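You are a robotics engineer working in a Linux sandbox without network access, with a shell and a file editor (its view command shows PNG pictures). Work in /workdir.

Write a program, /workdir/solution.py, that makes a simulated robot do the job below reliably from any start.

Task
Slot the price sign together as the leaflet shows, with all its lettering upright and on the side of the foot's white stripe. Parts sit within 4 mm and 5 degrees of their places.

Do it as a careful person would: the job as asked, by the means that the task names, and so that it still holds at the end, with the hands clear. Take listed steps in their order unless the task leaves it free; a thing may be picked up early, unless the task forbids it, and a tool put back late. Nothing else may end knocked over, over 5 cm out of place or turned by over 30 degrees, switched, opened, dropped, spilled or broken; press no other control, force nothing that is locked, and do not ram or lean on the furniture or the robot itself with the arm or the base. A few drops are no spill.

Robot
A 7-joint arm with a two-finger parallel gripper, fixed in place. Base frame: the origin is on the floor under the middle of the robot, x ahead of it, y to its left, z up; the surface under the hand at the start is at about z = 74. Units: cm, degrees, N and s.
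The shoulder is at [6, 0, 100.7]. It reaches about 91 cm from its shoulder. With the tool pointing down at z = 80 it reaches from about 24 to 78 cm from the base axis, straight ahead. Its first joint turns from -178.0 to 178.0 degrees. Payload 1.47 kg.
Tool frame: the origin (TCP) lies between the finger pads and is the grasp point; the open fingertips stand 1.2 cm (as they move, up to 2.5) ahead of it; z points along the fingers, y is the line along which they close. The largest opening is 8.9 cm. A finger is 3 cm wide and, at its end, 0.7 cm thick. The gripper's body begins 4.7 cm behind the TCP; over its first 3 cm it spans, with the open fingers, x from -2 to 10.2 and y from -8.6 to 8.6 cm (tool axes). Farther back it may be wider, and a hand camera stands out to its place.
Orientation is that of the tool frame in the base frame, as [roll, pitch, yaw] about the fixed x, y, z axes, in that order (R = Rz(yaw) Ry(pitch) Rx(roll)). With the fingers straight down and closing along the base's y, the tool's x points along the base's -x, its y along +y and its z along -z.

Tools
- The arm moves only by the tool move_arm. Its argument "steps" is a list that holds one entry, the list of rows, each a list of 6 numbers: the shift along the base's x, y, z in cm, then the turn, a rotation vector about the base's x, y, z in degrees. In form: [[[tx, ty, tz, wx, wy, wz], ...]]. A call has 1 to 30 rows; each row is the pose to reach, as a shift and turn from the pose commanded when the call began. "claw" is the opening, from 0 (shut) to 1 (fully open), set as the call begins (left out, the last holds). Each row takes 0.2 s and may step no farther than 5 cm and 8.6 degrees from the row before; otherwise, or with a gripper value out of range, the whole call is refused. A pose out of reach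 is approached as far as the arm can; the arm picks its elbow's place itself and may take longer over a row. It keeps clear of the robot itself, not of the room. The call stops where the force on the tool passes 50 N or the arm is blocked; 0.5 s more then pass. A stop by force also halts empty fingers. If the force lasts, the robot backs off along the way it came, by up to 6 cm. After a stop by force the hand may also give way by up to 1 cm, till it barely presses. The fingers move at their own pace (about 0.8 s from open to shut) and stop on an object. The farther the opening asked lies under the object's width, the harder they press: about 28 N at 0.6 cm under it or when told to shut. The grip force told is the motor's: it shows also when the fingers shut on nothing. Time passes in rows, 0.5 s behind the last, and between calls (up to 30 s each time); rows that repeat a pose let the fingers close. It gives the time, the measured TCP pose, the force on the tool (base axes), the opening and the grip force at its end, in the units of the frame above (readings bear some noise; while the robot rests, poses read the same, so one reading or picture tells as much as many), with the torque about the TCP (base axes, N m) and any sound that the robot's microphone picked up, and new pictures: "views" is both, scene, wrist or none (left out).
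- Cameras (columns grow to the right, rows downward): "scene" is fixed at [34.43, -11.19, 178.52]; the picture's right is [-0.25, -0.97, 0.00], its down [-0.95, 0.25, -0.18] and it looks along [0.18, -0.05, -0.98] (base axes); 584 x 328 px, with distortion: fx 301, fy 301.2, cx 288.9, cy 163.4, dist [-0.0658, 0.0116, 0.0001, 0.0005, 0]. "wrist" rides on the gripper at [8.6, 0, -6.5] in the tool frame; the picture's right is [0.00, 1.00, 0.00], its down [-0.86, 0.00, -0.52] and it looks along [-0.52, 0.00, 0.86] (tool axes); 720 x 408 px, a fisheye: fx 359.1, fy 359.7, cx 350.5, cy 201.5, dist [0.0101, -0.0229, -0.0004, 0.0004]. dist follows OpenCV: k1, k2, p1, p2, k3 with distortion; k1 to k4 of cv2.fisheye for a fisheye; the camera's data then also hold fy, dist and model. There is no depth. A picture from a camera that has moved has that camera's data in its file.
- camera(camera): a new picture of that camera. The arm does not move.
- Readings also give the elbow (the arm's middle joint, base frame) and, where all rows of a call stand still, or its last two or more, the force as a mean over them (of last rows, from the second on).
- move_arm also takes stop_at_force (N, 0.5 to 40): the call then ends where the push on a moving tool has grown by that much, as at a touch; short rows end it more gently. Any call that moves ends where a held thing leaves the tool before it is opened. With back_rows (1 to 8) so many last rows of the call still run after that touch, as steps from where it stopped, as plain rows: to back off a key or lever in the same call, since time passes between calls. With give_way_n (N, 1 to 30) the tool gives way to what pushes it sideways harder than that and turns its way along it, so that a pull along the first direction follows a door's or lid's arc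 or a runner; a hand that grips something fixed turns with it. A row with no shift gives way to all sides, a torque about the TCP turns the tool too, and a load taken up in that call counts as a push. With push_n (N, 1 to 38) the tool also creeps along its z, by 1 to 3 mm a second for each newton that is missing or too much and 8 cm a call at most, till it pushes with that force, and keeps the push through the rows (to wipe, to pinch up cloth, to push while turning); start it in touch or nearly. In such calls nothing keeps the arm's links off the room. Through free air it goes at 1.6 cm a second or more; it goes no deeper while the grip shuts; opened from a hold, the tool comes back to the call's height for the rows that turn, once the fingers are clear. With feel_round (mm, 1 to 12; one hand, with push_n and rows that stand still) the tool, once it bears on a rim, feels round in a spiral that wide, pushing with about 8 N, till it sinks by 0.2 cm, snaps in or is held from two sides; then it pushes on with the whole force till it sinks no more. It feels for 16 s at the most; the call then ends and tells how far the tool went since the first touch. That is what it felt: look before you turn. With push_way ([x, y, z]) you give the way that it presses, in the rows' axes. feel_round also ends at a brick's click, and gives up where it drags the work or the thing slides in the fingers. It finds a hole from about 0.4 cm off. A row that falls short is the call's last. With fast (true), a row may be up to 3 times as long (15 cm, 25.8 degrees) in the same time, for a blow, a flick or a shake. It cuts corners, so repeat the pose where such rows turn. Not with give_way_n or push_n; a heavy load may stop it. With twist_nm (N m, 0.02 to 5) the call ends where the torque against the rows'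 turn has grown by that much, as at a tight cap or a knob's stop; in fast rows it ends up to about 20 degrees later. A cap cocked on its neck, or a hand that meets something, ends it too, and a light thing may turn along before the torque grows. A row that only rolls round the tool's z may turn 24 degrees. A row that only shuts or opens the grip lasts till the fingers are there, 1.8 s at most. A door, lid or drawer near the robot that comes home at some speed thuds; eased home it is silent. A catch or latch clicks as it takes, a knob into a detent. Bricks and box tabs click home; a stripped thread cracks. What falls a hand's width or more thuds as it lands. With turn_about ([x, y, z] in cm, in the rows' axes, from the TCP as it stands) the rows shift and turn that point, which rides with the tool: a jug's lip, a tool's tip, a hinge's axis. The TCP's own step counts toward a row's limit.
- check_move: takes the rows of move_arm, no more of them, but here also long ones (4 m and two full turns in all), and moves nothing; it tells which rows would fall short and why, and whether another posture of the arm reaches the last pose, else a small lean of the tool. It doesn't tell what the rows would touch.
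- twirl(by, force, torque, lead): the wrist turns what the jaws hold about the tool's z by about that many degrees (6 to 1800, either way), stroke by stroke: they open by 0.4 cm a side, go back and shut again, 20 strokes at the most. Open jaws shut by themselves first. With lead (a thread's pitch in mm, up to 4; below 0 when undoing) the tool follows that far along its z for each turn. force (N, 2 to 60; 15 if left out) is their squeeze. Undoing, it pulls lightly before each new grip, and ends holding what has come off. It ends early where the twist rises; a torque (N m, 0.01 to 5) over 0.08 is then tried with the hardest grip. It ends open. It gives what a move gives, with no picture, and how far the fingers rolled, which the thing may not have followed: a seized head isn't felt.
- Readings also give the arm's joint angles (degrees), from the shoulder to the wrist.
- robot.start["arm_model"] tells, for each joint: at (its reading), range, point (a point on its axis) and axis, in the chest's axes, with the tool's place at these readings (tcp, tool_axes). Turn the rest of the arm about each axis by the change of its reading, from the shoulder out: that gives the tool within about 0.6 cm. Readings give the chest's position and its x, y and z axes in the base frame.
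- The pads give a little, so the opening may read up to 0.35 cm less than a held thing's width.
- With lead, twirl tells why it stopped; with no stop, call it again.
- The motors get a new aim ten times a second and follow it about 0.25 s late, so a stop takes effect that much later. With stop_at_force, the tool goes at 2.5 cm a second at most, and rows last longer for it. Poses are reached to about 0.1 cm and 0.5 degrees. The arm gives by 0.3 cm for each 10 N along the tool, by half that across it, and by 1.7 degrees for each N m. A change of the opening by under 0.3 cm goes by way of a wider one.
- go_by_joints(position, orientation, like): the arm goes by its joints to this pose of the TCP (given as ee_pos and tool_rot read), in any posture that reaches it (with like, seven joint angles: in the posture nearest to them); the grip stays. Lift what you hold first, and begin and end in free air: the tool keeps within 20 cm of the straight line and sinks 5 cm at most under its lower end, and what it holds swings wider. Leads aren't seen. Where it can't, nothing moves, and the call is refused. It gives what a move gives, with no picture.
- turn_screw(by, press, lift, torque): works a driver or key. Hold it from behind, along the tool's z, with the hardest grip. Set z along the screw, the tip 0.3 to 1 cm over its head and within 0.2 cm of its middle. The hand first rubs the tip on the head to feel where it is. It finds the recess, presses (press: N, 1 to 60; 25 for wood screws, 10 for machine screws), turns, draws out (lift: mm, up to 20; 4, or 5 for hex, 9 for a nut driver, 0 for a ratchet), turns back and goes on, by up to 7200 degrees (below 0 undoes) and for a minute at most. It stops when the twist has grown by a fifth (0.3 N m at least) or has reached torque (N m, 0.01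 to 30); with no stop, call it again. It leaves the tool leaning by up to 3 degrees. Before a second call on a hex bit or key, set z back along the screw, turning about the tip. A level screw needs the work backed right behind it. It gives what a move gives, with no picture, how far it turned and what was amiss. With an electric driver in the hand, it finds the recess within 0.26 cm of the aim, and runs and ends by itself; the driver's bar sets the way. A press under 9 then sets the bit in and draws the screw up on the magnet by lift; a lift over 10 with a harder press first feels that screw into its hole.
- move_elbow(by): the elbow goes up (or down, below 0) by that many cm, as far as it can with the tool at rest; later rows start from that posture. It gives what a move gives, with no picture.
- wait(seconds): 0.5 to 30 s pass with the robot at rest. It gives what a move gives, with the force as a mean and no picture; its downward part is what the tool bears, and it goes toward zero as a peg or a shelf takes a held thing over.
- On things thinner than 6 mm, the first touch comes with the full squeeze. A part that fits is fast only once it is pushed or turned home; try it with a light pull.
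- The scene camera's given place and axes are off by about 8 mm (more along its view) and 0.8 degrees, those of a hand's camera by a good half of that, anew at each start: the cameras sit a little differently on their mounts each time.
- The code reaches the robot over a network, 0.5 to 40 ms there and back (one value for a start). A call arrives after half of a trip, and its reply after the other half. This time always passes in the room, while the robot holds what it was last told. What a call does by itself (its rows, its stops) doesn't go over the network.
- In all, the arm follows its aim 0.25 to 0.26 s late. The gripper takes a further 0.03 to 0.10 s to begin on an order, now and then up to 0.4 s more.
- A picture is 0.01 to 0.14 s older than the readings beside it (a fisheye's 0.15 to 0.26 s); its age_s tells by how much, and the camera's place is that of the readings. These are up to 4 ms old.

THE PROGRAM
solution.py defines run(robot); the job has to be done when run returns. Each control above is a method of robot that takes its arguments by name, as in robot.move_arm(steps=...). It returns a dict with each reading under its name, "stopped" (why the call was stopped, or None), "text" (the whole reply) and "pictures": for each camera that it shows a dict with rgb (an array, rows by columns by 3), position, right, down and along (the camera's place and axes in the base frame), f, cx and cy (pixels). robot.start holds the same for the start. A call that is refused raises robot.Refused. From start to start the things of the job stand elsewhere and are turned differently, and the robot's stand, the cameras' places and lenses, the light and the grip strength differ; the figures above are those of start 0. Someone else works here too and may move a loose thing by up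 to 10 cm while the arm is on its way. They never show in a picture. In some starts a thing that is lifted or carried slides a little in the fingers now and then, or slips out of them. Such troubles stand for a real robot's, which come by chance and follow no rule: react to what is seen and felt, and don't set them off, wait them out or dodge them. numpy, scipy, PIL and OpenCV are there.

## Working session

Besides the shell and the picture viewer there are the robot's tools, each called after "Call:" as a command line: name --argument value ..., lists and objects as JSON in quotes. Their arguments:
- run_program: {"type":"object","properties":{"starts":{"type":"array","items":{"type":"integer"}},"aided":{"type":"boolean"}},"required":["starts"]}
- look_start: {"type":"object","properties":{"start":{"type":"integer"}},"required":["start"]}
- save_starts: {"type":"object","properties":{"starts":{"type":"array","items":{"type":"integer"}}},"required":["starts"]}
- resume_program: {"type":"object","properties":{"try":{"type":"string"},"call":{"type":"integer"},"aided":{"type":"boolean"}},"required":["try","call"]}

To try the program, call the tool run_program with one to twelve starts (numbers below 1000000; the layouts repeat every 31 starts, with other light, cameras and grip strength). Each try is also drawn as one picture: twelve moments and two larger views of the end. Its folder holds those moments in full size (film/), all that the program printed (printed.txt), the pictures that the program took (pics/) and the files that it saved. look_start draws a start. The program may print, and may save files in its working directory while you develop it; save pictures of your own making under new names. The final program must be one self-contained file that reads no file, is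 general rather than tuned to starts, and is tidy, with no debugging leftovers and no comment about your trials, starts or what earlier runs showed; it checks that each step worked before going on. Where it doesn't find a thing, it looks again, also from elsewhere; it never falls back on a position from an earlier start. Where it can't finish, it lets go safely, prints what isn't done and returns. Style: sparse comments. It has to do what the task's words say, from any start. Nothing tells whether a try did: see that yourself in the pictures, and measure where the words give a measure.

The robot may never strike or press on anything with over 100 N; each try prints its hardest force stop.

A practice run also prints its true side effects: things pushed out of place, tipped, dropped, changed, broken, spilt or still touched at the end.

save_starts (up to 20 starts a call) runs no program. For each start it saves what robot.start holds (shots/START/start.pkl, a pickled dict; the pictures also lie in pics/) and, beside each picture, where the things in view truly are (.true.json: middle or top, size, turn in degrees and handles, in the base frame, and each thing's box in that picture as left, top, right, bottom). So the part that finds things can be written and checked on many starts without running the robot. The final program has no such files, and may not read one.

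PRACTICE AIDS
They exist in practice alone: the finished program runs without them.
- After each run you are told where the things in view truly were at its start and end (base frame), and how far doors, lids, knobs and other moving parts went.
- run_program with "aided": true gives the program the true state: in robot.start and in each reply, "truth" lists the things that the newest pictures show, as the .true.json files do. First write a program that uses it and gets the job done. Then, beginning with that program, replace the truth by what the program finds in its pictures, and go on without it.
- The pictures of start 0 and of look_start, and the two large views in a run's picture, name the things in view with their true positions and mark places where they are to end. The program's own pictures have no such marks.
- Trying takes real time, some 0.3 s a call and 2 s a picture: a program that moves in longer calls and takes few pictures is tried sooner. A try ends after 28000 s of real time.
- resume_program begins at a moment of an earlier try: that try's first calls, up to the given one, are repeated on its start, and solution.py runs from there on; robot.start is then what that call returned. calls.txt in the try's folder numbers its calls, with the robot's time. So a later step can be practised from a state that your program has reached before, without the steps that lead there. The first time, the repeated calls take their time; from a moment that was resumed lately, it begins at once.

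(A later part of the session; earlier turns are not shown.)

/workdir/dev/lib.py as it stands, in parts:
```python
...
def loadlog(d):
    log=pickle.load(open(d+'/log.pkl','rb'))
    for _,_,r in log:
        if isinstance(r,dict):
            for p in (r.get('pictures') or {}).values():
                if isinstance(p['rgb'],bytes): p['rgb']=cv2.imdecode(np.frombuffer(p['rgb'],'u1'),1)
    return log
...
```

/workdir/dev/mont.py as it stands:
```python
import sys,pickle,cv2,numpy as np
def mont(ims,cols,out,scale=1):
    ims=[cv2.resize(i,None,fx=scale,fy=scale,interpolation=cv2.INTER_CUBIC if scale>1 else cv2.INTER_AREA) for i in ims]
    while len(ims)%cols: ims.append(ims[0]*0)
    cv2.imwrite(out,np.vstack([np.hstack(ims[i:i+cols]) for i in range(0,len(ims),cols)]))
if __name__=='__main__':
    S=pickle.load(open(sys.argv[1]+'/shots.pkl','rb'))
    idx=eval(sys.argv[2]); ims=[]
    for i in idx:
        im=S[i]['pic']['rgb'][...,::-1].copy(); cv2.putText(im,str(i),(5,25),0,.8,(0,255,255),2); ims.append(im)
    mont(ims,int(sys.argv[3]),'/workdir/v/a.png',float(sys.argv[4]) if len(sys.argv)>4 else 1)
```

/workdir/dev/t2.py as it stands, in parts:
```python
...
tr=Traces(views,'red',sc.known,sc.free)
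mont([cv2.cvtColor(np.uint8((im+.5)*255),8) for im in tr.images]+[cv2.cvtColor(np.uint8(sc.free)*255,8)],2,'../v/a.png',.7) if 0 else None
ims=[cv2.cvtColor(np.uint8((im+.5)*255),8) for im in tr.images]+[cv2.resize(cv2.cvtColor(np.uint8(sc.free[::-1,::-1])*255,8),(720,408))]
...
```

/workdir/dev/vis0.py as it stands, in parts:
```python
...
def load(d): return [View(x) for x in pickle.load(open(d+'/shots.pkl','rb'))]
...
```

Call:
run_program --starts '[22,16,10,17,18,20,21,23,25,27,29,30]' --aided true

```text
start 22: the program ran to its end; ended at 816 s after 344 calls; force stops 0; side effects: none; picture: runs/023_start22/film.png
truly, at the start (base frame, cm): sign foot middle [54.4, -20.1, 75.4], turned 14.0 degrees; grooved upright middle [54.4, -38.0, 75.1], turned -66.0 degrees; grooved upright middle [56.0, -46.8, 75.1], turned -89.0 degrees; grooved upright middle [58.9, -55.4, 75.1], turned -105.0 degrees; blue name slat middle [52.2, 0.2, 76.9], turned -97.0 degrees; red name slat middle [41.3, 1.5, 76.9], turned -97.0 degrees; yellow name slat middle [46.7, 0.9, 76.9], turned -97.0 degrees; blue price slat middle [74.9, 4.0, 76.9], turned -80.0 degrees; red price slat middle [80.3, 5.0, 76.9], turned -80.0 degrees; yellow price slat middle [69.5, 3.0, 76.9], turned -80.0 degrees; header rail middle [75.4, -16.8, 76.2], turned -80.0 degrees; name slat rest middle [46.7, 0.9, 74.8], turned -97.0 degrees; red line plug middle [50.0, 23.4, 74.8], turned -18.0 degrees; blue line plug middle [55.4, 23.4, 74.8], turned -18.0 degrees; yellow line plug middle [60.8, 23.4, 74.8], turned -18.0 degrees; price slat rest middle [74.9, 4.0, 74.8], turned -80.0 degrees
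truly, at the end (base frame, cm): sign foot middle [54.4, -20.1, 75.4], turned 14.0 degrees; grooved upright middle [65.6, -17.3, 83.8], turned 14.0 degrees; grooved upright middle [58.3, -19.1, 83.8], turned 14.0 degrees; grooved upright middle [43.2, -22.8, 83.8], turned 14.0 degrees; blue name slat middle [50.7, -21.0, 79.1], turned 14.0 degrees; red name slat middle [50.8, -21.0, 83.7], turned 14.0 degrees; yellow name slat middle [50.7, -21.0, 88.3], turned 14.0 degrees; blue price slat middle [62.0, -18.2, 79.1], turned 14.0 degrees; red price slat middle [61.9, -18.2, 83.7], turned 14.0 degrees; yellow price slat middle [61.9, -18.3, 88.3], turned 14.0 degrees; header rail middle [54.4, -20.1, 93.0], turned 14.0 degrees; name slat rest middle [46.7, 0.9, 74.8], turned -97.0 degrees; price slat rest middle [74.8, 4.0, 74.8], turned -80.0 degrees; plastic cup middle [91.5, -6.0, 80.4], turned 90.0 degrees; plastic cup middle [91.3, 1.7, 80.4], turned 130.0 degrees; red line plug middle [50.0, 23.4, 74.8], turned -18.0 degrees
calls 341 real 1427 cpu 191 troubles 3

start 16: the program ran to its end; ended at 654 s after 283 calls; force stops 0; side effects: none; picture: runs/023_start16/film.png
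truly, at the start (base frame, cm): sign foot middle [69.5, -19.6, 75.4], turned 70.0 degrees; grooved upright middle [65.3, -40.0, 75.1], turned -89.0 degrees; grooved upright middle [53.8, -44.7, 75.1], turned -89.0 degrees; grooved upright middle [48.0, -51.6, 75.1], turned -98.0 degrees; blue name slat middle [49.4, 5.0, 76.9], turned -62.0 degrees; red name slat middle [39.7, -0.2, 76.9], turned -62.0 degrees; yellow name slat middle [44.6, 2.4, 76.9], turned -62.0 degrees; blue price slat middle [70.1, 4.9, 76.9], turned -89.0 degrees; red price slat middle [75.6, 5.0, 76.9], turned -89.0 degrees; yellow price slat middle [64.6, 4.8, 76.9], turned -89.0 degrees; header rail middle [48.2, -22.4, 76.2], turned -80.0 degrees; name slat rest middle [44.6, 2.4, 74.8], turned -62.0 degrees; red line plug middle [50.0, 23.4, 74.8], turned -18.0 degrees; blue line plug middle [55.4, 23.4, 74.8], turned -18.0 degrees; yellow line plug middle [60.8, 23.4, 74.8], turned -18.0 degrees; white line plug middle [66.2, 23.4, 74.8], turned -18.0 degrees
truly, at the end (base frame, cm): sign foot middle [66.2, -18.5, 75.4], turned 71.0 degrees; grooved upright middle [70.0, -7.6, 83.8], turned 71.0 degrees; grooved upright middle [67.6, -14.7, 83.8], turned 71.0 degrees; grooved upright middle [62.5, -29.4, 83.8], turned 71.0 degrees; blue name slat middle [65.0, -22.1, 79.1], turned 71.0 degrees; red name slat middle [65.0, -22.0, 83.7], turned 71.0 degrees; yellow name slat middle [65.0, -22.1, 88.3], turned 71.0 degrees; blue price slat middle [68.8, -11.2, 79.1], turned 71.0 degrees; red price slat middle [68.8, -11.3, 83.7], turned 71.0 degrees; yellow price slat middle [68.8, -11.2, 88.3], turned 71.0 degrees; header rail middle [66.3, -18.5, 93.0], turned 71.0 degrees; name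 slat rest middle [44.4, 2.3, 74.8], turned -62.0 degrees; price slat rest middle [70.0, 4.9, 74.8], turned -89.0 degrees; plastic cup middle [91.5, -6.0, 80.4], turned 90.0 degrees; plastic cup middle [91.3, 1.7, 80.4], turned 130.0 degrees
calls 279 real 1187 cpu 143 troubles 2

start 10: the program ran to its end; ended at 1100 s after 462 calls; force stops 0; side effects: none; picture: runs/023_start10/film.png
truly, at the start (base frame, cm): sign foot middle [65.4, -24.0, 75.4], turned -104.0 degrees; grooved upright middle [54.2, -45.4, 75.1], turned -90.0 degrees; grooved upright middle [60.9, -51.3, 75.1], turned -88.0 degrees; grooved upright middle [53.2, -57.4, 75.1], turned -94.0 degrees; blue name slat middle [52.4, 2.1, 76.9], turned -79.0 degrees; red name slat middle [41.6, 0.1, 76.9], turned -79.0 degrees; yellow name slat middle [47.0, 1.1, 76.9], turned -79.0 degrees; blue price slat middle [72.4, -1.6, 76.9], turned -112.0 degrees; red price slat middle [77.4, -3.7, 76.9], turned -112.0 degrees; yellow price slat middle [67.3, 0.5, 76.9], turned -112.0 degrees; header rail middle [37.8, -36.9, 76.2], turned -103.0 degrees; name slat rest middle [47.0, 1.1, 74.8], turned -79.0 degrees; red line plug middle [50.0, 18.4, 74.8], turned -18.0 degrees; blue line plug middle [55.4, 18.4, 74.8], turned -18.0 degrees; yellow line plug middle [60.8, 18.4, 74.8], turned -18.0 degrees; white line plug middle [66.2, 18.4, 74.8], turned -18.0 degrees
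truly, at the end (base frame, cm): sign foot middle [65.4, -24.0, 75.4], turned -104.0 degrees; grooved upright middle [62.6, -35.1, 83.8], turned 75.0 degrees; grooved upright middle [64.5, -27.9, 83.8], turned 76.0 degrees; grooved upright middle [68.2, -12.8, 83.8], turned 76.0 degrees; blue name slat middle [66.3, -20.3, 79.1], turned -104.0 degrees; red name slat middle [66.3, -20.3, 83.7], turned -104.0 degrees; yellow name slat middle [66.3, -20.3, 88.3], turned -104.0 degrees; blue price slat middle [63.6, -31.4, 79.1], turned -104.0 degrees; red price slat middle [63.5, -31.5, 83.7], turned -104.0 degrees; yellow price slat middle [63.6, -31.5, 88.3], turned -104.0 degrees; header rail middle [65.5, -23.9, 93.1], turned -104.0 degrees; name slat rest middle [47.0, 1.1, 74.8], turned -79.0 degrees; price slat rest middle [72.3, -1.5, 74.8], turned -112.0 degrees; price sign leaflet middle [85.7, -45.0, 87.3], turned -88.0 degrees
calls 458 real 1925 cpu 331 troubles 4

start 17: the program ran to its end; ended at 1301 s after 527 calls; force stops 0; side effects: none; picture: runs/023_start17/film.png
truly, at the start (base frame, cm): sign foot middle [60.0, -17.3, 75.4], turned -89.0 degrees; grooved upright middle [57.6, -38.3, 75.1], turned -81.0 degrees; grooved upright middle [57.4, -47.1, 75.1], turned -89.0 degrees; grooved upright middle [60.0, -52.7, 75.1], turned -84.0 degrees; blue name slat middle [49.5, -1.4, 76.9], turned -98.0 degrees; red name slat middle [38.6, 0.1, 76.9], turned -98.0 degrees; yellow name slat middle [44.0, -0.7, 76.9], turned -98.0 degrees; blue price slat middle [74.7, 5.9, 76.9], turned -76.0 degrees; red price slat middle [80.0, 7.3, 76.9], turned -76.0 degrees; yellow price slat middle [69.4, 4.6, 76.9], turned -76.0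 degrees; header rail middle [38.4, -28.2, 76.2], turned 61.0 degrees; name slat rest middle [44.0, -0.7, 74.8], turned -98.0 degrees
truly, at the end (base frame, cm): sign foot middle [59.9, -16.6, 75.4], turned -90.0 degrees; grooved upright middle [59.9, -5.1, 83.8], turned -90.0 degrees; grooved upright middle [59.9, -28.1, 83.8], turned -91.0 degrees; grooved upright middle [59.9, -20.6, 83.8], turned 90.0 degrees; blue name slat middle [59.9, -12.8, 79.1], turned -90.0 degrees; red name slat middle [59.9, -12.8, 83.7], turned -90.0 degrees; yellow name slat middle [59.9, -12.8, 88.3], turned -90.0 degrees; blue price slat middle [59.9, -24.3, 79.1], turned -90.0 degrees; red price slat middle [59.9, -24.3, 83.7], turned -90.0 degrees; yellow price slat middle [59.9, -24.3, 88.3], turned -90.0 degrees; header rail middle [59.9, -16.6, 93.1], turned -90.0 degrees; name slat rest middle [44.0, -0.7, 74.8], turned -98.0 degrees; price sign leaflet middle [86.1, -37.9, 87.3], turned -80.0 degrees
calls 523 real 2128 cpu 380 troubles 6

start 18: the program ran to its end; ended at 886 s after 408 calls; force stops 0; side effects: none; picture: runs/023_start18/film.png
truly, at the start (base frame, cm): sign foot middle [66.7, -21.2, 75.4], turned -77.0 degrees; grooved upright middle [47.0, -33.6, 75.1], turned -57.0 degrees; grooved upright middle [53.2, -44.4, 75.1], turned -84.0 degrees; grooved upright middle [65.4, -52.4, 75.1], turned -74.0 degrees; blue name slat middle [51.4, 5.8, 76.9], turned -99.0 degrees; red name slat middle [40.5, 7.6, 76.9], turned -99.0 degrees; yellow name slat middle [46.0, 6.7, 76.9], turned -99.0 degrees; blue price slat middle [70.1, 6.0, 76.9], turned -70.0 degrees; red price slat middle [75.3, 7.9, 76.9], turned -70.0 degrees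; yellow price slat middle [64.9, 4.2, 76.9], turned -70.0 degrees; header rail middle [41.4, -15.5, 76.2], turned 162.0 degrees
truly, at the end (base frame, cm): sign foot middle [62.0, -19.6, 75.4], turned -77.0 degrees; grooved upright middle [64.6, -30.8, 83.8], turned 103.0 degrees; grooved upright middle [62.9, -23.5, 83.8], turned 103.0 degrees; grooved upright middle [59.5, -8.4, 83.8], turned 103.0 degrees; blue name slat middle [61.2, -15.9, 79.1], turned -77.0 degrees; red name slat middle [61.3, -16.0, 83.7], turned -77.0 degrees; yellow name slat middle [61.3, -16.0, 88.3], turned -77.0 degrees; blue price slat middle [63.8, -27.1, 79.1], turned -78.0 degrees; red price slat middle [63.7, -27.2, 83.7], turned -77.0 degrees; yellow price slat middle [63.8, -27.2, 88.3], turned -77.0 degrees; header rail middle [62.0, -19.7, 93.1], turned -77.0 degrees; price sign leaflet middle [87.5, -37.6, 87.3], turned -86.0 degrees; name slat rest middle [45.9, 6.7, 74.8], turned -99.0 degrees
calls 404 real 1504 cpu 191 troubles 2

start 20: the program ran to its end; ended at 638 s after 283 calls; force stops 0; side effects: none; picture: runs/023_start20/film.png
truly, at the start (base frame, cm): sign foot middle [68.4, -18.9, 75.4], turned -80.0 degrees; grooved upright middle [50.3, -37.4, 75.1], turned -119.0 degrees; grooved upright middle [61.0, -46.8, 75.1], turned -93.0 degrees; grooved upright middle [51.2, -53.8, 75.1], turned -99.0 degrees; blue name slat middle [57.9, -1.2, 76.9], turned -89.0 degrees; red name slat middle [46.9, -1.4, 76.9], turned -89.0 degrees; yellow name slat middle [52.4, -1.3, 76.9], turned -89.0 degrees; blue price slat middle [76.3, 1.8, 76.9], turned -94.0 degrees; red price slat middle [81.8, 1.4, 76.9], turned -94.0 degrees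; yellow price slat middle [70.8, 2.3, 76.9], turned -94.0 degrees; header rail middle [41.0, -23.1, 76.2], turned 24.0 degrees; name slat rest middle [52.4, -1.3, 74.8], turned -89.0 degrees; red line plug middle [50.0, 23.4, 74.8], turned -18.0 degrees; blue line plug middle [55.4, 23.4, 74.8], turned -18.0 degrees; yellow line plug middle [60.8, 23.4, 74.8], turned -18.0 degrees; white line plug middle [66.2, 23.4, 74.8], turned -18.0 degrees
truly, at the end (base frame, cm): sign foot middle [64.9, -18.0, 75.4], turned -92.0 degrees; grooved upright middle [64.8, -22.0, 83.8], turned 88.0 degrees; grooved upright middle [64.5, -29.5, 83.8], turned 88.0 degrees; grooved upright middle [65.3, -6.4, 83.8], turned 88.0 degrees; blue name slat middle [65.0, -14.2, 79.1], turned -92.0 degrees; red name slat middle [65.1, -14.2, 83.7], turned -92.0 degrees; yellow name slat middle [65.1, -14.1, 88.3], turned -92.0 degrees; blue price slat middle [64.6, -25.7, 79.1], turned -92.0 degrees; red price slat middle [64.6, -25.8, 83.7], turned -92.0 degrees; yellow price slat middle [64.6, -25.6, 88.3], turned -92.0 degrees; header rail middle [64.9, -18.0, 93.1], turned -92.0 degrees; name slat rest middle [52.3, -1.3, 74.8], turned -89.0 degrees; price slat rest middle [76.5, 1.8, 74.8], turned -94.0 degrees; price sign leaflet middle [89.8, -33.6, 87.3], turned -87.0 degrees
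calls 279 real 1120 cpu 125 troubles 2

start 21: the program ran to its end; ended at 1362 s after 549 calls; force stops 1, the hardest at 50 N; side effects: none; picture: runs/023_start21/film.png
truly, at the start (base frame, cm): sign foot middle [73.8, -17.9, 75.4], turned -94.0 degrees; grooved upright middle [65.5, -40.2, 75.1], turned -88.0 degrees; grooved upright middle [59.6, -46.7, 75.1], turned -89.0 degrees; grooved upright middle [67.2, -52.4, 75.1], turned -84.0 degrees; blue name slat middle [53.0, 7.1, 76.9], turned -93.0 degrees; red name slat middle [42.0, 7.6, 76.9], turned -93.0 degrees; yellow name slat middle [47.5, 7.4, 76.9], turned -93.0 degrees; blue price slat middle [69.5, 8.5, 76.9], turned -82.0 degrees; red price slat middle [74.9, 9.3, 76.9], turned -82.0 degrees; yellow price slat middle [64.0, 7.8, 76.9], turned -82.0 degrees; header rail middle [47.7, -26.0, 76.2], turned 41.0 degrees
truly, at the end (base frame, cm): sign foot middle [66.3, -15.9, 75.4], turned -95.0 degrees; grooved upright middle [65.3, -27.3, 83.8], turned 85.0 degrees; grooved upright middle [66.0, -19.8, 83.8], turned 85.0 degrees; grooved upright middle [67.3, -4.4, 83.8], turned 85.0 degrees; blue name slat middle [66.6, -12.1, 79.1], turned -95.0 degrees; red name slat middle [66.6, -12.1, 83.7], turned -95.0 degrees; yellow name slat middle [66.7, -12.0, 88.3], turned -95.0 degrees; blue price slat middle [65.6, -23.6, 79.1], turned -95.0 degrees; red price slat middle [65.7, -23.5, 83.7], turned -95.0 degrees; yellow price slat middle [65.7, -23.5, 88.3], turned -95.0 degrees; header rail middle [66.4, -15.8, 93.1], turned -95.0 degrees; name slat rest middle [47.5, 7.4, 74.8], turned -93.0 degrees; price slat rest middle [69.4, 8.5, 74.8], turned -82.0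 degrees; plastic cup middle [91.5, -6.0, 80.4], turned 90.0 degrees; price sign leaflet middle [91.9, -32.5, 87.3], turned -90.0 degrees
calls 546 real 2162 cpu 390 troubles 6

start 23: the program ran to its end; ended at 803 s after 340 calls; force stops 0; side effects: none; picture: runs/023_start23/film.png
truly, at the start (base frame, cm): sign foot middle [64.5, -18.7, 75.4], turned -167.0 degrees; grooved upright middle [59.7, -36.9, 75.1], turned -100.0 degrees; grooved upright middle [50.5, -47.5, 75.1], turned -62.0 degrees; grooved upright middle [57.5, -56.5, 75.1], turned -89.0 degrees; blue name slat middle [62.8, -0.7, 76.9], turned -92.0 degrees; red name slat middle [51.8, -0.3, 76.9], turned -92.0 degrees; yellow name slat middle [57.3, -0.5, 76.9], turned -92.0 degrees; blue price slat middle [74.5, 2.3, 76.9], turned -100.0 degrees; red price slat middle [79.9, 1.4, 76.9], turned -100.0 degrees; yellow price slat middle [69.1, 3.2, 76.9], turned -100.0 degrees; header rail middle [36.8, -21.5, 76.2], turned -93.0 degrees; red line plug middle [50.0, 18.4, 74.8], turned -18.0 degrees; blue line plug middle [55.4, 18.4, 74.8], turned -18.0 degrees; name slat rest middle [57.3, -0.5, 74.8], turned -92.0 degrees; yellow line plug middle [60.8, 18.4, 74.8], turned -18.0 degrees; white line plug middle [66.2, 18.4, 74.8], turned -18.0 degrees
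truly, at the end (base frame, cm): sign foot middle [64.5, -18.7, 75.4], turned -167.0 degrees; grooved upright middle [75.7, -16.1, 83.8], turned 13.0 degrees; grooved upright middle [60.6, -19.6, 83.8], turned 13.0 degrees; grooved upright middle [53.3, -21.2, 83.8], turned -167.0 degrees; blue name slat middle [68.2, -17.8, 79.1], turned -167.0 degrees; red name slat middle [68.1, -17.8, 83.7], turned -167.0 degrees; yellow name slat middle [68.1, -17.8, 88.3], turned -167.0 degrees; blue price slat middle [56.9, -20.4, 79.1], turned -167.0 degrees; red price slat middle [56.9, -20.4, 83.7], turned -167.0 degrees; yellow price slat middle [56.9, -20.4, 88.3], turned -167.0 degrees; header rail middle [64.4, -18.7, 93.0], turned -167.0 degrees; name slat rest middle [57.0, -0.5, 74.8], turned -92.0 degrees; price slat rest middle [74.3, 2.4, 74.8], turned -100.0 degrees; plastic cup middle [91.5, -11.0, 80.4], turned 90.0 degrees; plastic cup middle [91.3, -3.3, 80.4], turned 130.0 degrees; plastic cup middle [91.1, 4.4, 80.4], turned 170.0 degrees
calls 336 real 1495 cpu 219 troubles 3

start 25: the program ran to its end; ended at 624 s after 293 calls; force stops 0; side effects: none; picture: runs/023_start25/film.png
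truly, at the start (base frame, cm): sign foot middle [61.8, -21.8, 75.4], turned 144.0 degrees; grooved upright middle [60.5, -39.7, 75.1], turned -104.0 degrees; grooved upright middle [59.4, -47.2, 75.1], turned -93.0 degrees; grooved upright middle [59.1, -56.0, 75.1], turned -94.0 degrees; blue name slat middle [58.9, 7.3, 76.9], turned -96.0 degrees; red name slat middle [47.9, 8.5, 76.9], turned -96.0 degrees; yellow name slat middle [53.4, 7.9, 76.9], turned -96.0 degrees; blue price slat middle [73.7, 1.1, 76.9], turned -96.0 degrees; red price slat middle [79.2, 0.5, 76.9], turned -96.0 degrees; yellow price slat middle [68.2, 1.7, 76.9], turned -96.0 degrees; header rail middle [39.7, -27.3, 76.2], turned 71.0 degrees; name slat rest middle [53.4, 7.9, 74.8], turned -96.0 degrees
truly, at the end (base frame, cm): sign foot middle [61.7, -21.9, 75.4], turned 144.0 degrees; grooved upright middle [58.5, -19.5, 83.8], turned 144.0 degrees; grooved upright middle [71.1, -28.6, 83.8], turned 144.0 degrees; grooved upright middle [52.4, -15.1, 83.8], turned -36.0 degrees; blue name slat middle [64.8, -24.0, 79.1], turned 144.0 degrees; red name slat middle [64.8, -24.1, 83.7], turned 144.0 degrees; yellow name slat middle [64.8, -24.0, 88.3], turned 144.0 degrees; blue price slat middle [55.5, -17.4, 79.1], turned 144.0 degrees; red price slat middle [55.5, -17.3, 83.7], turned 144.0 degrees; yellow price slat middle [55.4, -17.3, 88.3], turned 144.0 degrees; header rail middle [61.8, -21.8, 93.1], turned 144.0 degrees; price sign leaflet middle [89.2, -33.5, 87.3], turned -86.0 degrees
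calls 288 real 1134 cpu 128 troubles 2

start 27: the program ran to its end; ended at 1070 s after 469 calls; force stops 0; side effects: none; picture: runs/023_start27/film.png
truly, at the start (base frame, cm): sign foot middle [63.4, 6.0, 75.4], turned 4.0 degrees; grooved upright middle [66.1, -7.4, 75.1], turned -64.0 degrees; grooved upright middle [68.3, -20.0, 75.1], turned -111.0 degrees; grooved upright middle [60.2, -35.3, 75.1], turned -54.0 degrees; blue name slat middle [56.6, 30.4, 76.9], turned -86.0 degrees; red name slat middle [45.6, 29.6, 76.9], turned -86.0 degrees; yellow name slat middle [51.1, 30.0, 76.9], turned -86.0 degrees; blue price slat middle [73.8, 23.6, 76.9], turned -76.0 degrees; red price slat middle [79.2, 24.9, 76.9], turned -76.0 degrees; yellow price slat middle [68.5, 22.2, 76.9], turned -76.0 degrees; header rail middle [37.2, 6.7, 76.2], turned 100.0 degrees
truly, at the end (base frame, cm): sign foot middle [59.9, 5.8, 75.4], turned 4.0 degrees; grooved upright middle [63.8, 6.0, 83.8], turned -176.0 degrees; grooved upright middle [48.4, 5.1, 83.8], turned 3.0 degrees; grooved upright middle [71.3, 6.5, 83.8], turned 4.0 degrees; blue name slat middle [56.1, 5.5, 79.1], turned 4.0 degrees; red name slat middle [56.2, 5.5, 83.7], turned 4.0 degrees; yellow name slat middle [56.1, 5.5, 88.3], turned 4.0 degrees; blue price slat middle [67.6, 6.3, 79.1], turned 4.0 degrees; red price slat middle [67.6, 6.2, 83.7], turned 4.0 degrees; yellow price slat middle [67.6, 6.3, 88.3], turned 4.0 degrees; header rail middle [59.8, 5.8, 93.0], turned 4.0 degrees; price sign leaflet middle [89.5, -14.8, 87.3], turned -89.0 degrees; plastic cup middle [91.5, 14.0, 80.4], turned 90.0 degrees; price slat rest middle [73.9, 23.6, 74.8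], turned -76.0 degrees; plastic cup middle [91.3, 21.7, 80.4], turned 130.0 degrees; plastic cup middle [99.1, 14.3, 80.4], turned -110.0 degrees
calls 466 real 1797 cpu 263 troubles 5

start 29: the program ran to its end; ended at 573 s after 266 calls; force stops 0; side effects: none; picture: runs/023_start29/film.png
truly, at the start (base frame, cm): sign foot middle [59.9, -31.4, 75.4], turned 171.0 degrees; grooved upright middle [51.4, -48.7, 75.1], turned -106.0 degrees; grooved upright middle [61.8, -56.3, 75.1], turned -84.0 degrees; grooved upright middle [51.0, -64.2, 75.1], turned -93.0 degrees; blue name slat middle [58.0, -3.2, 76.9], turned -97.0 degrees; red name slat middle [47.1, -1.8, 76.9], turned -97.0 degrees; yellow name slat middle [52.5, -2.5, 76.9], turned -97.0 degrees; blue price slat middle [69.7, -15.4, 76.9], turned -72.0 degrees; red price slat middle [75.0, -13.8, 76.9], turned -72.0 degrees; yellow price slat middle [64.5, -17.1, 76.9], turned -72.0 degrees; header rail middle [40.6, -15.8, 76.2], turned -178.0 degrees; name slat rest middle [52.5, -2.5, 74.8], turned -97.0 degrees; price slat rest middle [69.7, -15.4, 74.8], turned -72.0 degrees
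truly, at the end (base frame, cm): sign foot middle [59.9, -31.4, 75.4], turned 171.0 degrees; grooved upright middle [71.2, -33.3, 83.8], turned -9.0 degrees; grooved upright middle [55.9, -30.8, 83.8], turned -9.0 degrees; grooved upright middle [48.5, -29.6, 83.8], turned 171.0 degrees; blue name slat middle [63.5, -32.0, 79.1], turned 171.0 degrees; red name slat middle [63.5, -32.1, 83.7], turned 171.0 degrees; yellow name slat middle [63.5, -32.0, 88.3], turned 171.0 degrees; blue price slat middle [52.2, -30.2, 79.1], turned 171.0 degrees; red price slat middle [52.2, -30.2, 83.7], turned 171.0 degrees; yellow price slat middle [52.2, -30.2, 88.3], turned 171.0 degrees; header rail middle [59.9, -31.5, 93.0], turned 171.0 degrees; price slat rest middle [69.7, -15.4, 74.8], turned -72.0 degrees; name slat rest middle [52.5, -2.5, 74.8], turned -97.0 degrees; plastic cup middle [91.5, -16.0, 80.4], turned 90.0 degrees; plastic cup middle [91.3, -8.3, 80.4], turned 130.0 degrees; plastic cup middle [91.1, -0.6, 80.4], turned 170.0 degrees
calls 263 real 995 cpu 107 troubles 2

start 30: the program ran to its end; ended at 452 s after 111 calls; force stops 0; side effects: none; picture: runs/023_start30/film.png
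truly, at the start (base frame, cm): sign foot middle [55.7, -18.3, 75.4], turned 179.0 degrees; grooved upright middle [62.5, -31.0, 75.1], turned -112.0 degrees; grooved upright middle [60.1, -41.1, 75.1], turned -88.0 degrees; grooved upright middle [55.3, -48.4, 75.1], turned -105.0 degrees; blue name slat middle [61.7, 9.4, 76.9], turned -88.0 degrees; red name slat middle [50.7, 9.0, 76.9], turned -88.0 degrees; yellow name slat middle [56.2, 9.2, 76.9], turned -88.0 degrees; blue price slat middle [74.6, 4.6, 76.9], turned -104.0 degrees; red price slat middle [80.0, 3.3, 76.9], turned -104.0 degrees; yellow price slat middle [69.3, 5.9, 76.9], turned -104.0 degrees; header rail middle [42.0, 9.4, 76.2], turned -90.0 degrees
truly, at the end (base frame, cm): sign foot middle [55.7, -18.3, 75.4], turned 179.0 degrees; grooved upright middle [67.2, -18.5, 83.8], turned -2.0 degrees; grooved upright middle [62.7, -24.3, 75.2], turned 140.0 degrees; grooved upright middle [55.3, -48.4, 75.1], turned -105.0 degrees; blue name slat middle [61.7, 9.4, 76.9], turned -88.0 degrees; red name slat middle [50.7, 9.0, 76.9], turned -88.0 degrees; yellow name slat middle [56.2, 9.2, 76.9], turned -88.0 degrees; blue price slat middle [74.6, 4.6, 76.9], turned -104.0 degrees; red price slat middle [80.0, 3.3, 76.9], turned -104.0 degrees; yellow price slat middle [69.3, 5.9, 76.9], turned -104.0 degrees; header rail middle [42.0, 9.4, 76.2], turned -90.0 degrees; name slat rest middle [56.2, 9.2, 74.8], turned -88.0 degrees; red line plug middle [50.0, 28.4, 74.8], turned -18.0 degrees; price slat rest middle [74.6, 4.6, 74.8], turned -104.0 degrees; blue line plug middle [55.4, 28.4, 74.8], turned -18.0 degrees; yellow line plug middle [60.8, 28.4, 74.8], turned -18.0 degrees
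Not done: the upright is out of reach. Missing from the sign: upright, upright, blue name slat, blue price slat, red name slat, red price slat, yellow name slat, yellow price slat, header.
calls 110 real 1558 cpu 436 troubles 8
```

```bash
cd /workdir && cat > dev/ends.py <<'EOF'
from lib import *
ims=[]
for d in sorted(glob.glob(f'../runs/{sys.argv[1]}_start*')):
    L=pickle.load(open(d+'/log.pkl','rb'))
    r=[r for _,_,r in L if isinstance(r,dict) and r.get('pictures')][-1]
    im=cv2.imdecode(np.frombuffer(r['pictures']['wrist']['rgb'],'u1'),1)[...,::-1][:,110:610].copy()
    cv2.putText(im,d.split('_')[-1],(5,30),0,1,(0,255,255),2); ims.append(im)
mont(ims,4,'../v/a.png',.62)
EOF
cd dev; python3 ends.py 023; cd ..; for r in 30 21 17 27 10; do echo == $r; grep -n '>>\|any way\|^shove\|^MEND\|WEDGED\|^press' runs/023_start$r/trace.txt | grep -v 'test drops' | cut -c1-140 | head -24; done
```

```text
== 30
61:>> TEST DROP upright way
63:>> Trouble: the arm was stopped: the held thing left the tool; the commanded pose is now the measured one
82:any way upright [ 62.7  -24.27  75.15] [-1.   -0.01 -0.  ] 0.86 lying 0.85 4
85:>> Trouble: the upright is out of reach
96:>> Trouble: the upright is out of reach
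107:>> Trouble: the upright is out of reach
118:>> Trouble: the upright is out of reach
129:>> Trouble: the upright is out of reach
140:>> Trouble: the upright is out of reach
151:>> Trouble: the upright is out of reach
152:>> Not done: the upright is out of reach. Missing from the sign: upright, upright, blue name slat, blue price slat, red name slat, red p
== 21
75:>> TEST DROP upright over
102:MEND upright inf
103:>> Trouble: the upright is not in its place
160:any way upright [ 64.04 -21.02  85.67] [ 0. -0.  1.] 0.83 lying 0.27 1
349:>> TEST DROP red price slat end
351:>> Trouble: the arm was stopped: the held thing left the tool; the commanded pose is now the measured one
370:any way red price slat [ 59.54 -22.29  76.08] [-0.51  0.85 -0.12] 0.85 lying 0.47 1
424:>> Trouble: the fingers did not get the red price slat squarely
445:any way red price slat [ 53.98 -16.42  74.33] [0.   1.   0.02] 0.98 lying 0.98 1
609:>> Trouble: the arm was stopped: the held thing left the tool; the commanded pose is now the measured one
628:any way header [ 49.5  -26.18  75.41] [-0.  1.  0.] 0.95 lying 0.93 1
643:>> Trouble: the arm was stopped: stopped in row 6: the held thing left the tool; the commanded pose is now the measured one
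662:any way header [ 46.81 -25.    75.42] [-0.  1.  0.] 0.88 lying 0.88 1
692:>> Trouble: the arm was stopped: stopped in row 3: the force on the tool passed its limit at 50 N (the readings are from after the stop)
== 17
30:>> TEST DROP upright way
32:>> Trouble: the arm was stopped: the held thing left the tool; the commanded pose is now the measured one
51:any way upright [ 57.73 -33.77  76.97] [-0.7   0.69  0.2 ] 0.65 lying 0.46 9
77:>> Trouble: the fingers did not get the upright squarely
96:any way upright [ 57.34 -32.17  75.15] [ 1. -0.  0.] 0.85 lying 0.87 4
190:MEND upright inf
191:>> Trouble: the upright is not in its place
209:any way upright [ 57.65 -27.96  77.86] [ 0. -1.  0.] 0.94 lying 0.21 4
390:>> TEST DROP red name slat lift
392:>> Trouble: the arm was stopped: the held thing left the tool; the commanded pose is now the measured one
410:any way red name slat [33.57  1.34 74.36] [-0.01  1.    0.02] 0.96 lying 0.96 1
413:shove red name slat [31.71 -7.72 76.7 ] [ 0.  0. -1.] [0.54 2.64 0.  ]
436:any way red name slat [34.03  3.32 74.42] [-0.    1.    0.01] 0.97 lying 0.97 1
464:>> Trouble: the red name slat is no longer where it was
482:any way red name slat [50.26  9.23 75.37] [-0.13  0.99 -0.04] 0.84 lying 0.59 1
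523:>> Trouble: the red name slat is no longer where it was
541:any way red name slat [53.74 15.87 81.04] [-1. -0.  0.] 0.95 lying 0.95 1
== 27
42:>> Trouble: the arm was stopped: stopped in row 6: the held thing left the tool; the commanded pose is now the measured one
68:any way blue price slat [73.91 23.54 76.9 ] [0.   0.01 1.  ] 0.91 lying 0.09 1
79:any way upright [68.6  -6.62 75.18] [-1.   -0.01  0.  ] 0.84 lying 0.83 2
92:>> TEST DROP upright end
94:>> Trouble: the arm was stopped: the held thing left the tool; the commanded pose is now the measured one
114:any way upright [66.27 -2.28 75.13] [ 1. -0.  0.] 0.85 lying 0.83 3
164:>> Trouble: the fingers met something on the way to the upright
183:any way blue name slat [56.62 30.39 76.85] [-0.   -0.01  1.  ] 0.81 lying 0.49 1
195:any way upright [ 62.73 -11.05  75.06] [-1.    0.01  0.  ] 0.73 lying 0.77 15
337:>> TEST DROP blue price slat end
339:>> Trouble: the arm was stopped: the held thing left the tool; the commanded pose is now the measured one
360:any way blue price slat [68.52 -4.29 74.31] [0.01 1.   0.02] 0.93 lying 0.82 1
464:>> Trouble: the red price slat has slipped
484:any way red price slat [54.   -9.55 74.33] [-0.    1.    0.01] 0.99 lying 0.96 1
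== 10
35:>> TEST DROP upright over
60:MEND upright inf
61:>> Trouble: the upright is not in its place
99:any way upright [ 60.48 -35.28  85.63] [0. 0. 1.] 0.94 lying 0.31 2
152:>> Trouble: the arm was stopped: the held thing left the tool; the commanded pose is now the measured one
169:any way upright [ 60.9  -51.37  75.09] [-0.  1.  0.] 0.86 lying 0.84 3
271:>> TEST DROP blue name slat lift
273:>> Trouble: the arm was stopped: the held thing left the tool; the commanded pose is now the measured one
293:any way blue name slat [50.39  2.29 75.83] [0.   1.   0.01] 0.87 lying 0.16 1
332:>> Trouble: the arm falls short of a pose
359:any way blue name slat [62.43  7.67 74.27] [ 0.    1.   -0.01] 0.91 lying 0.89 1
```

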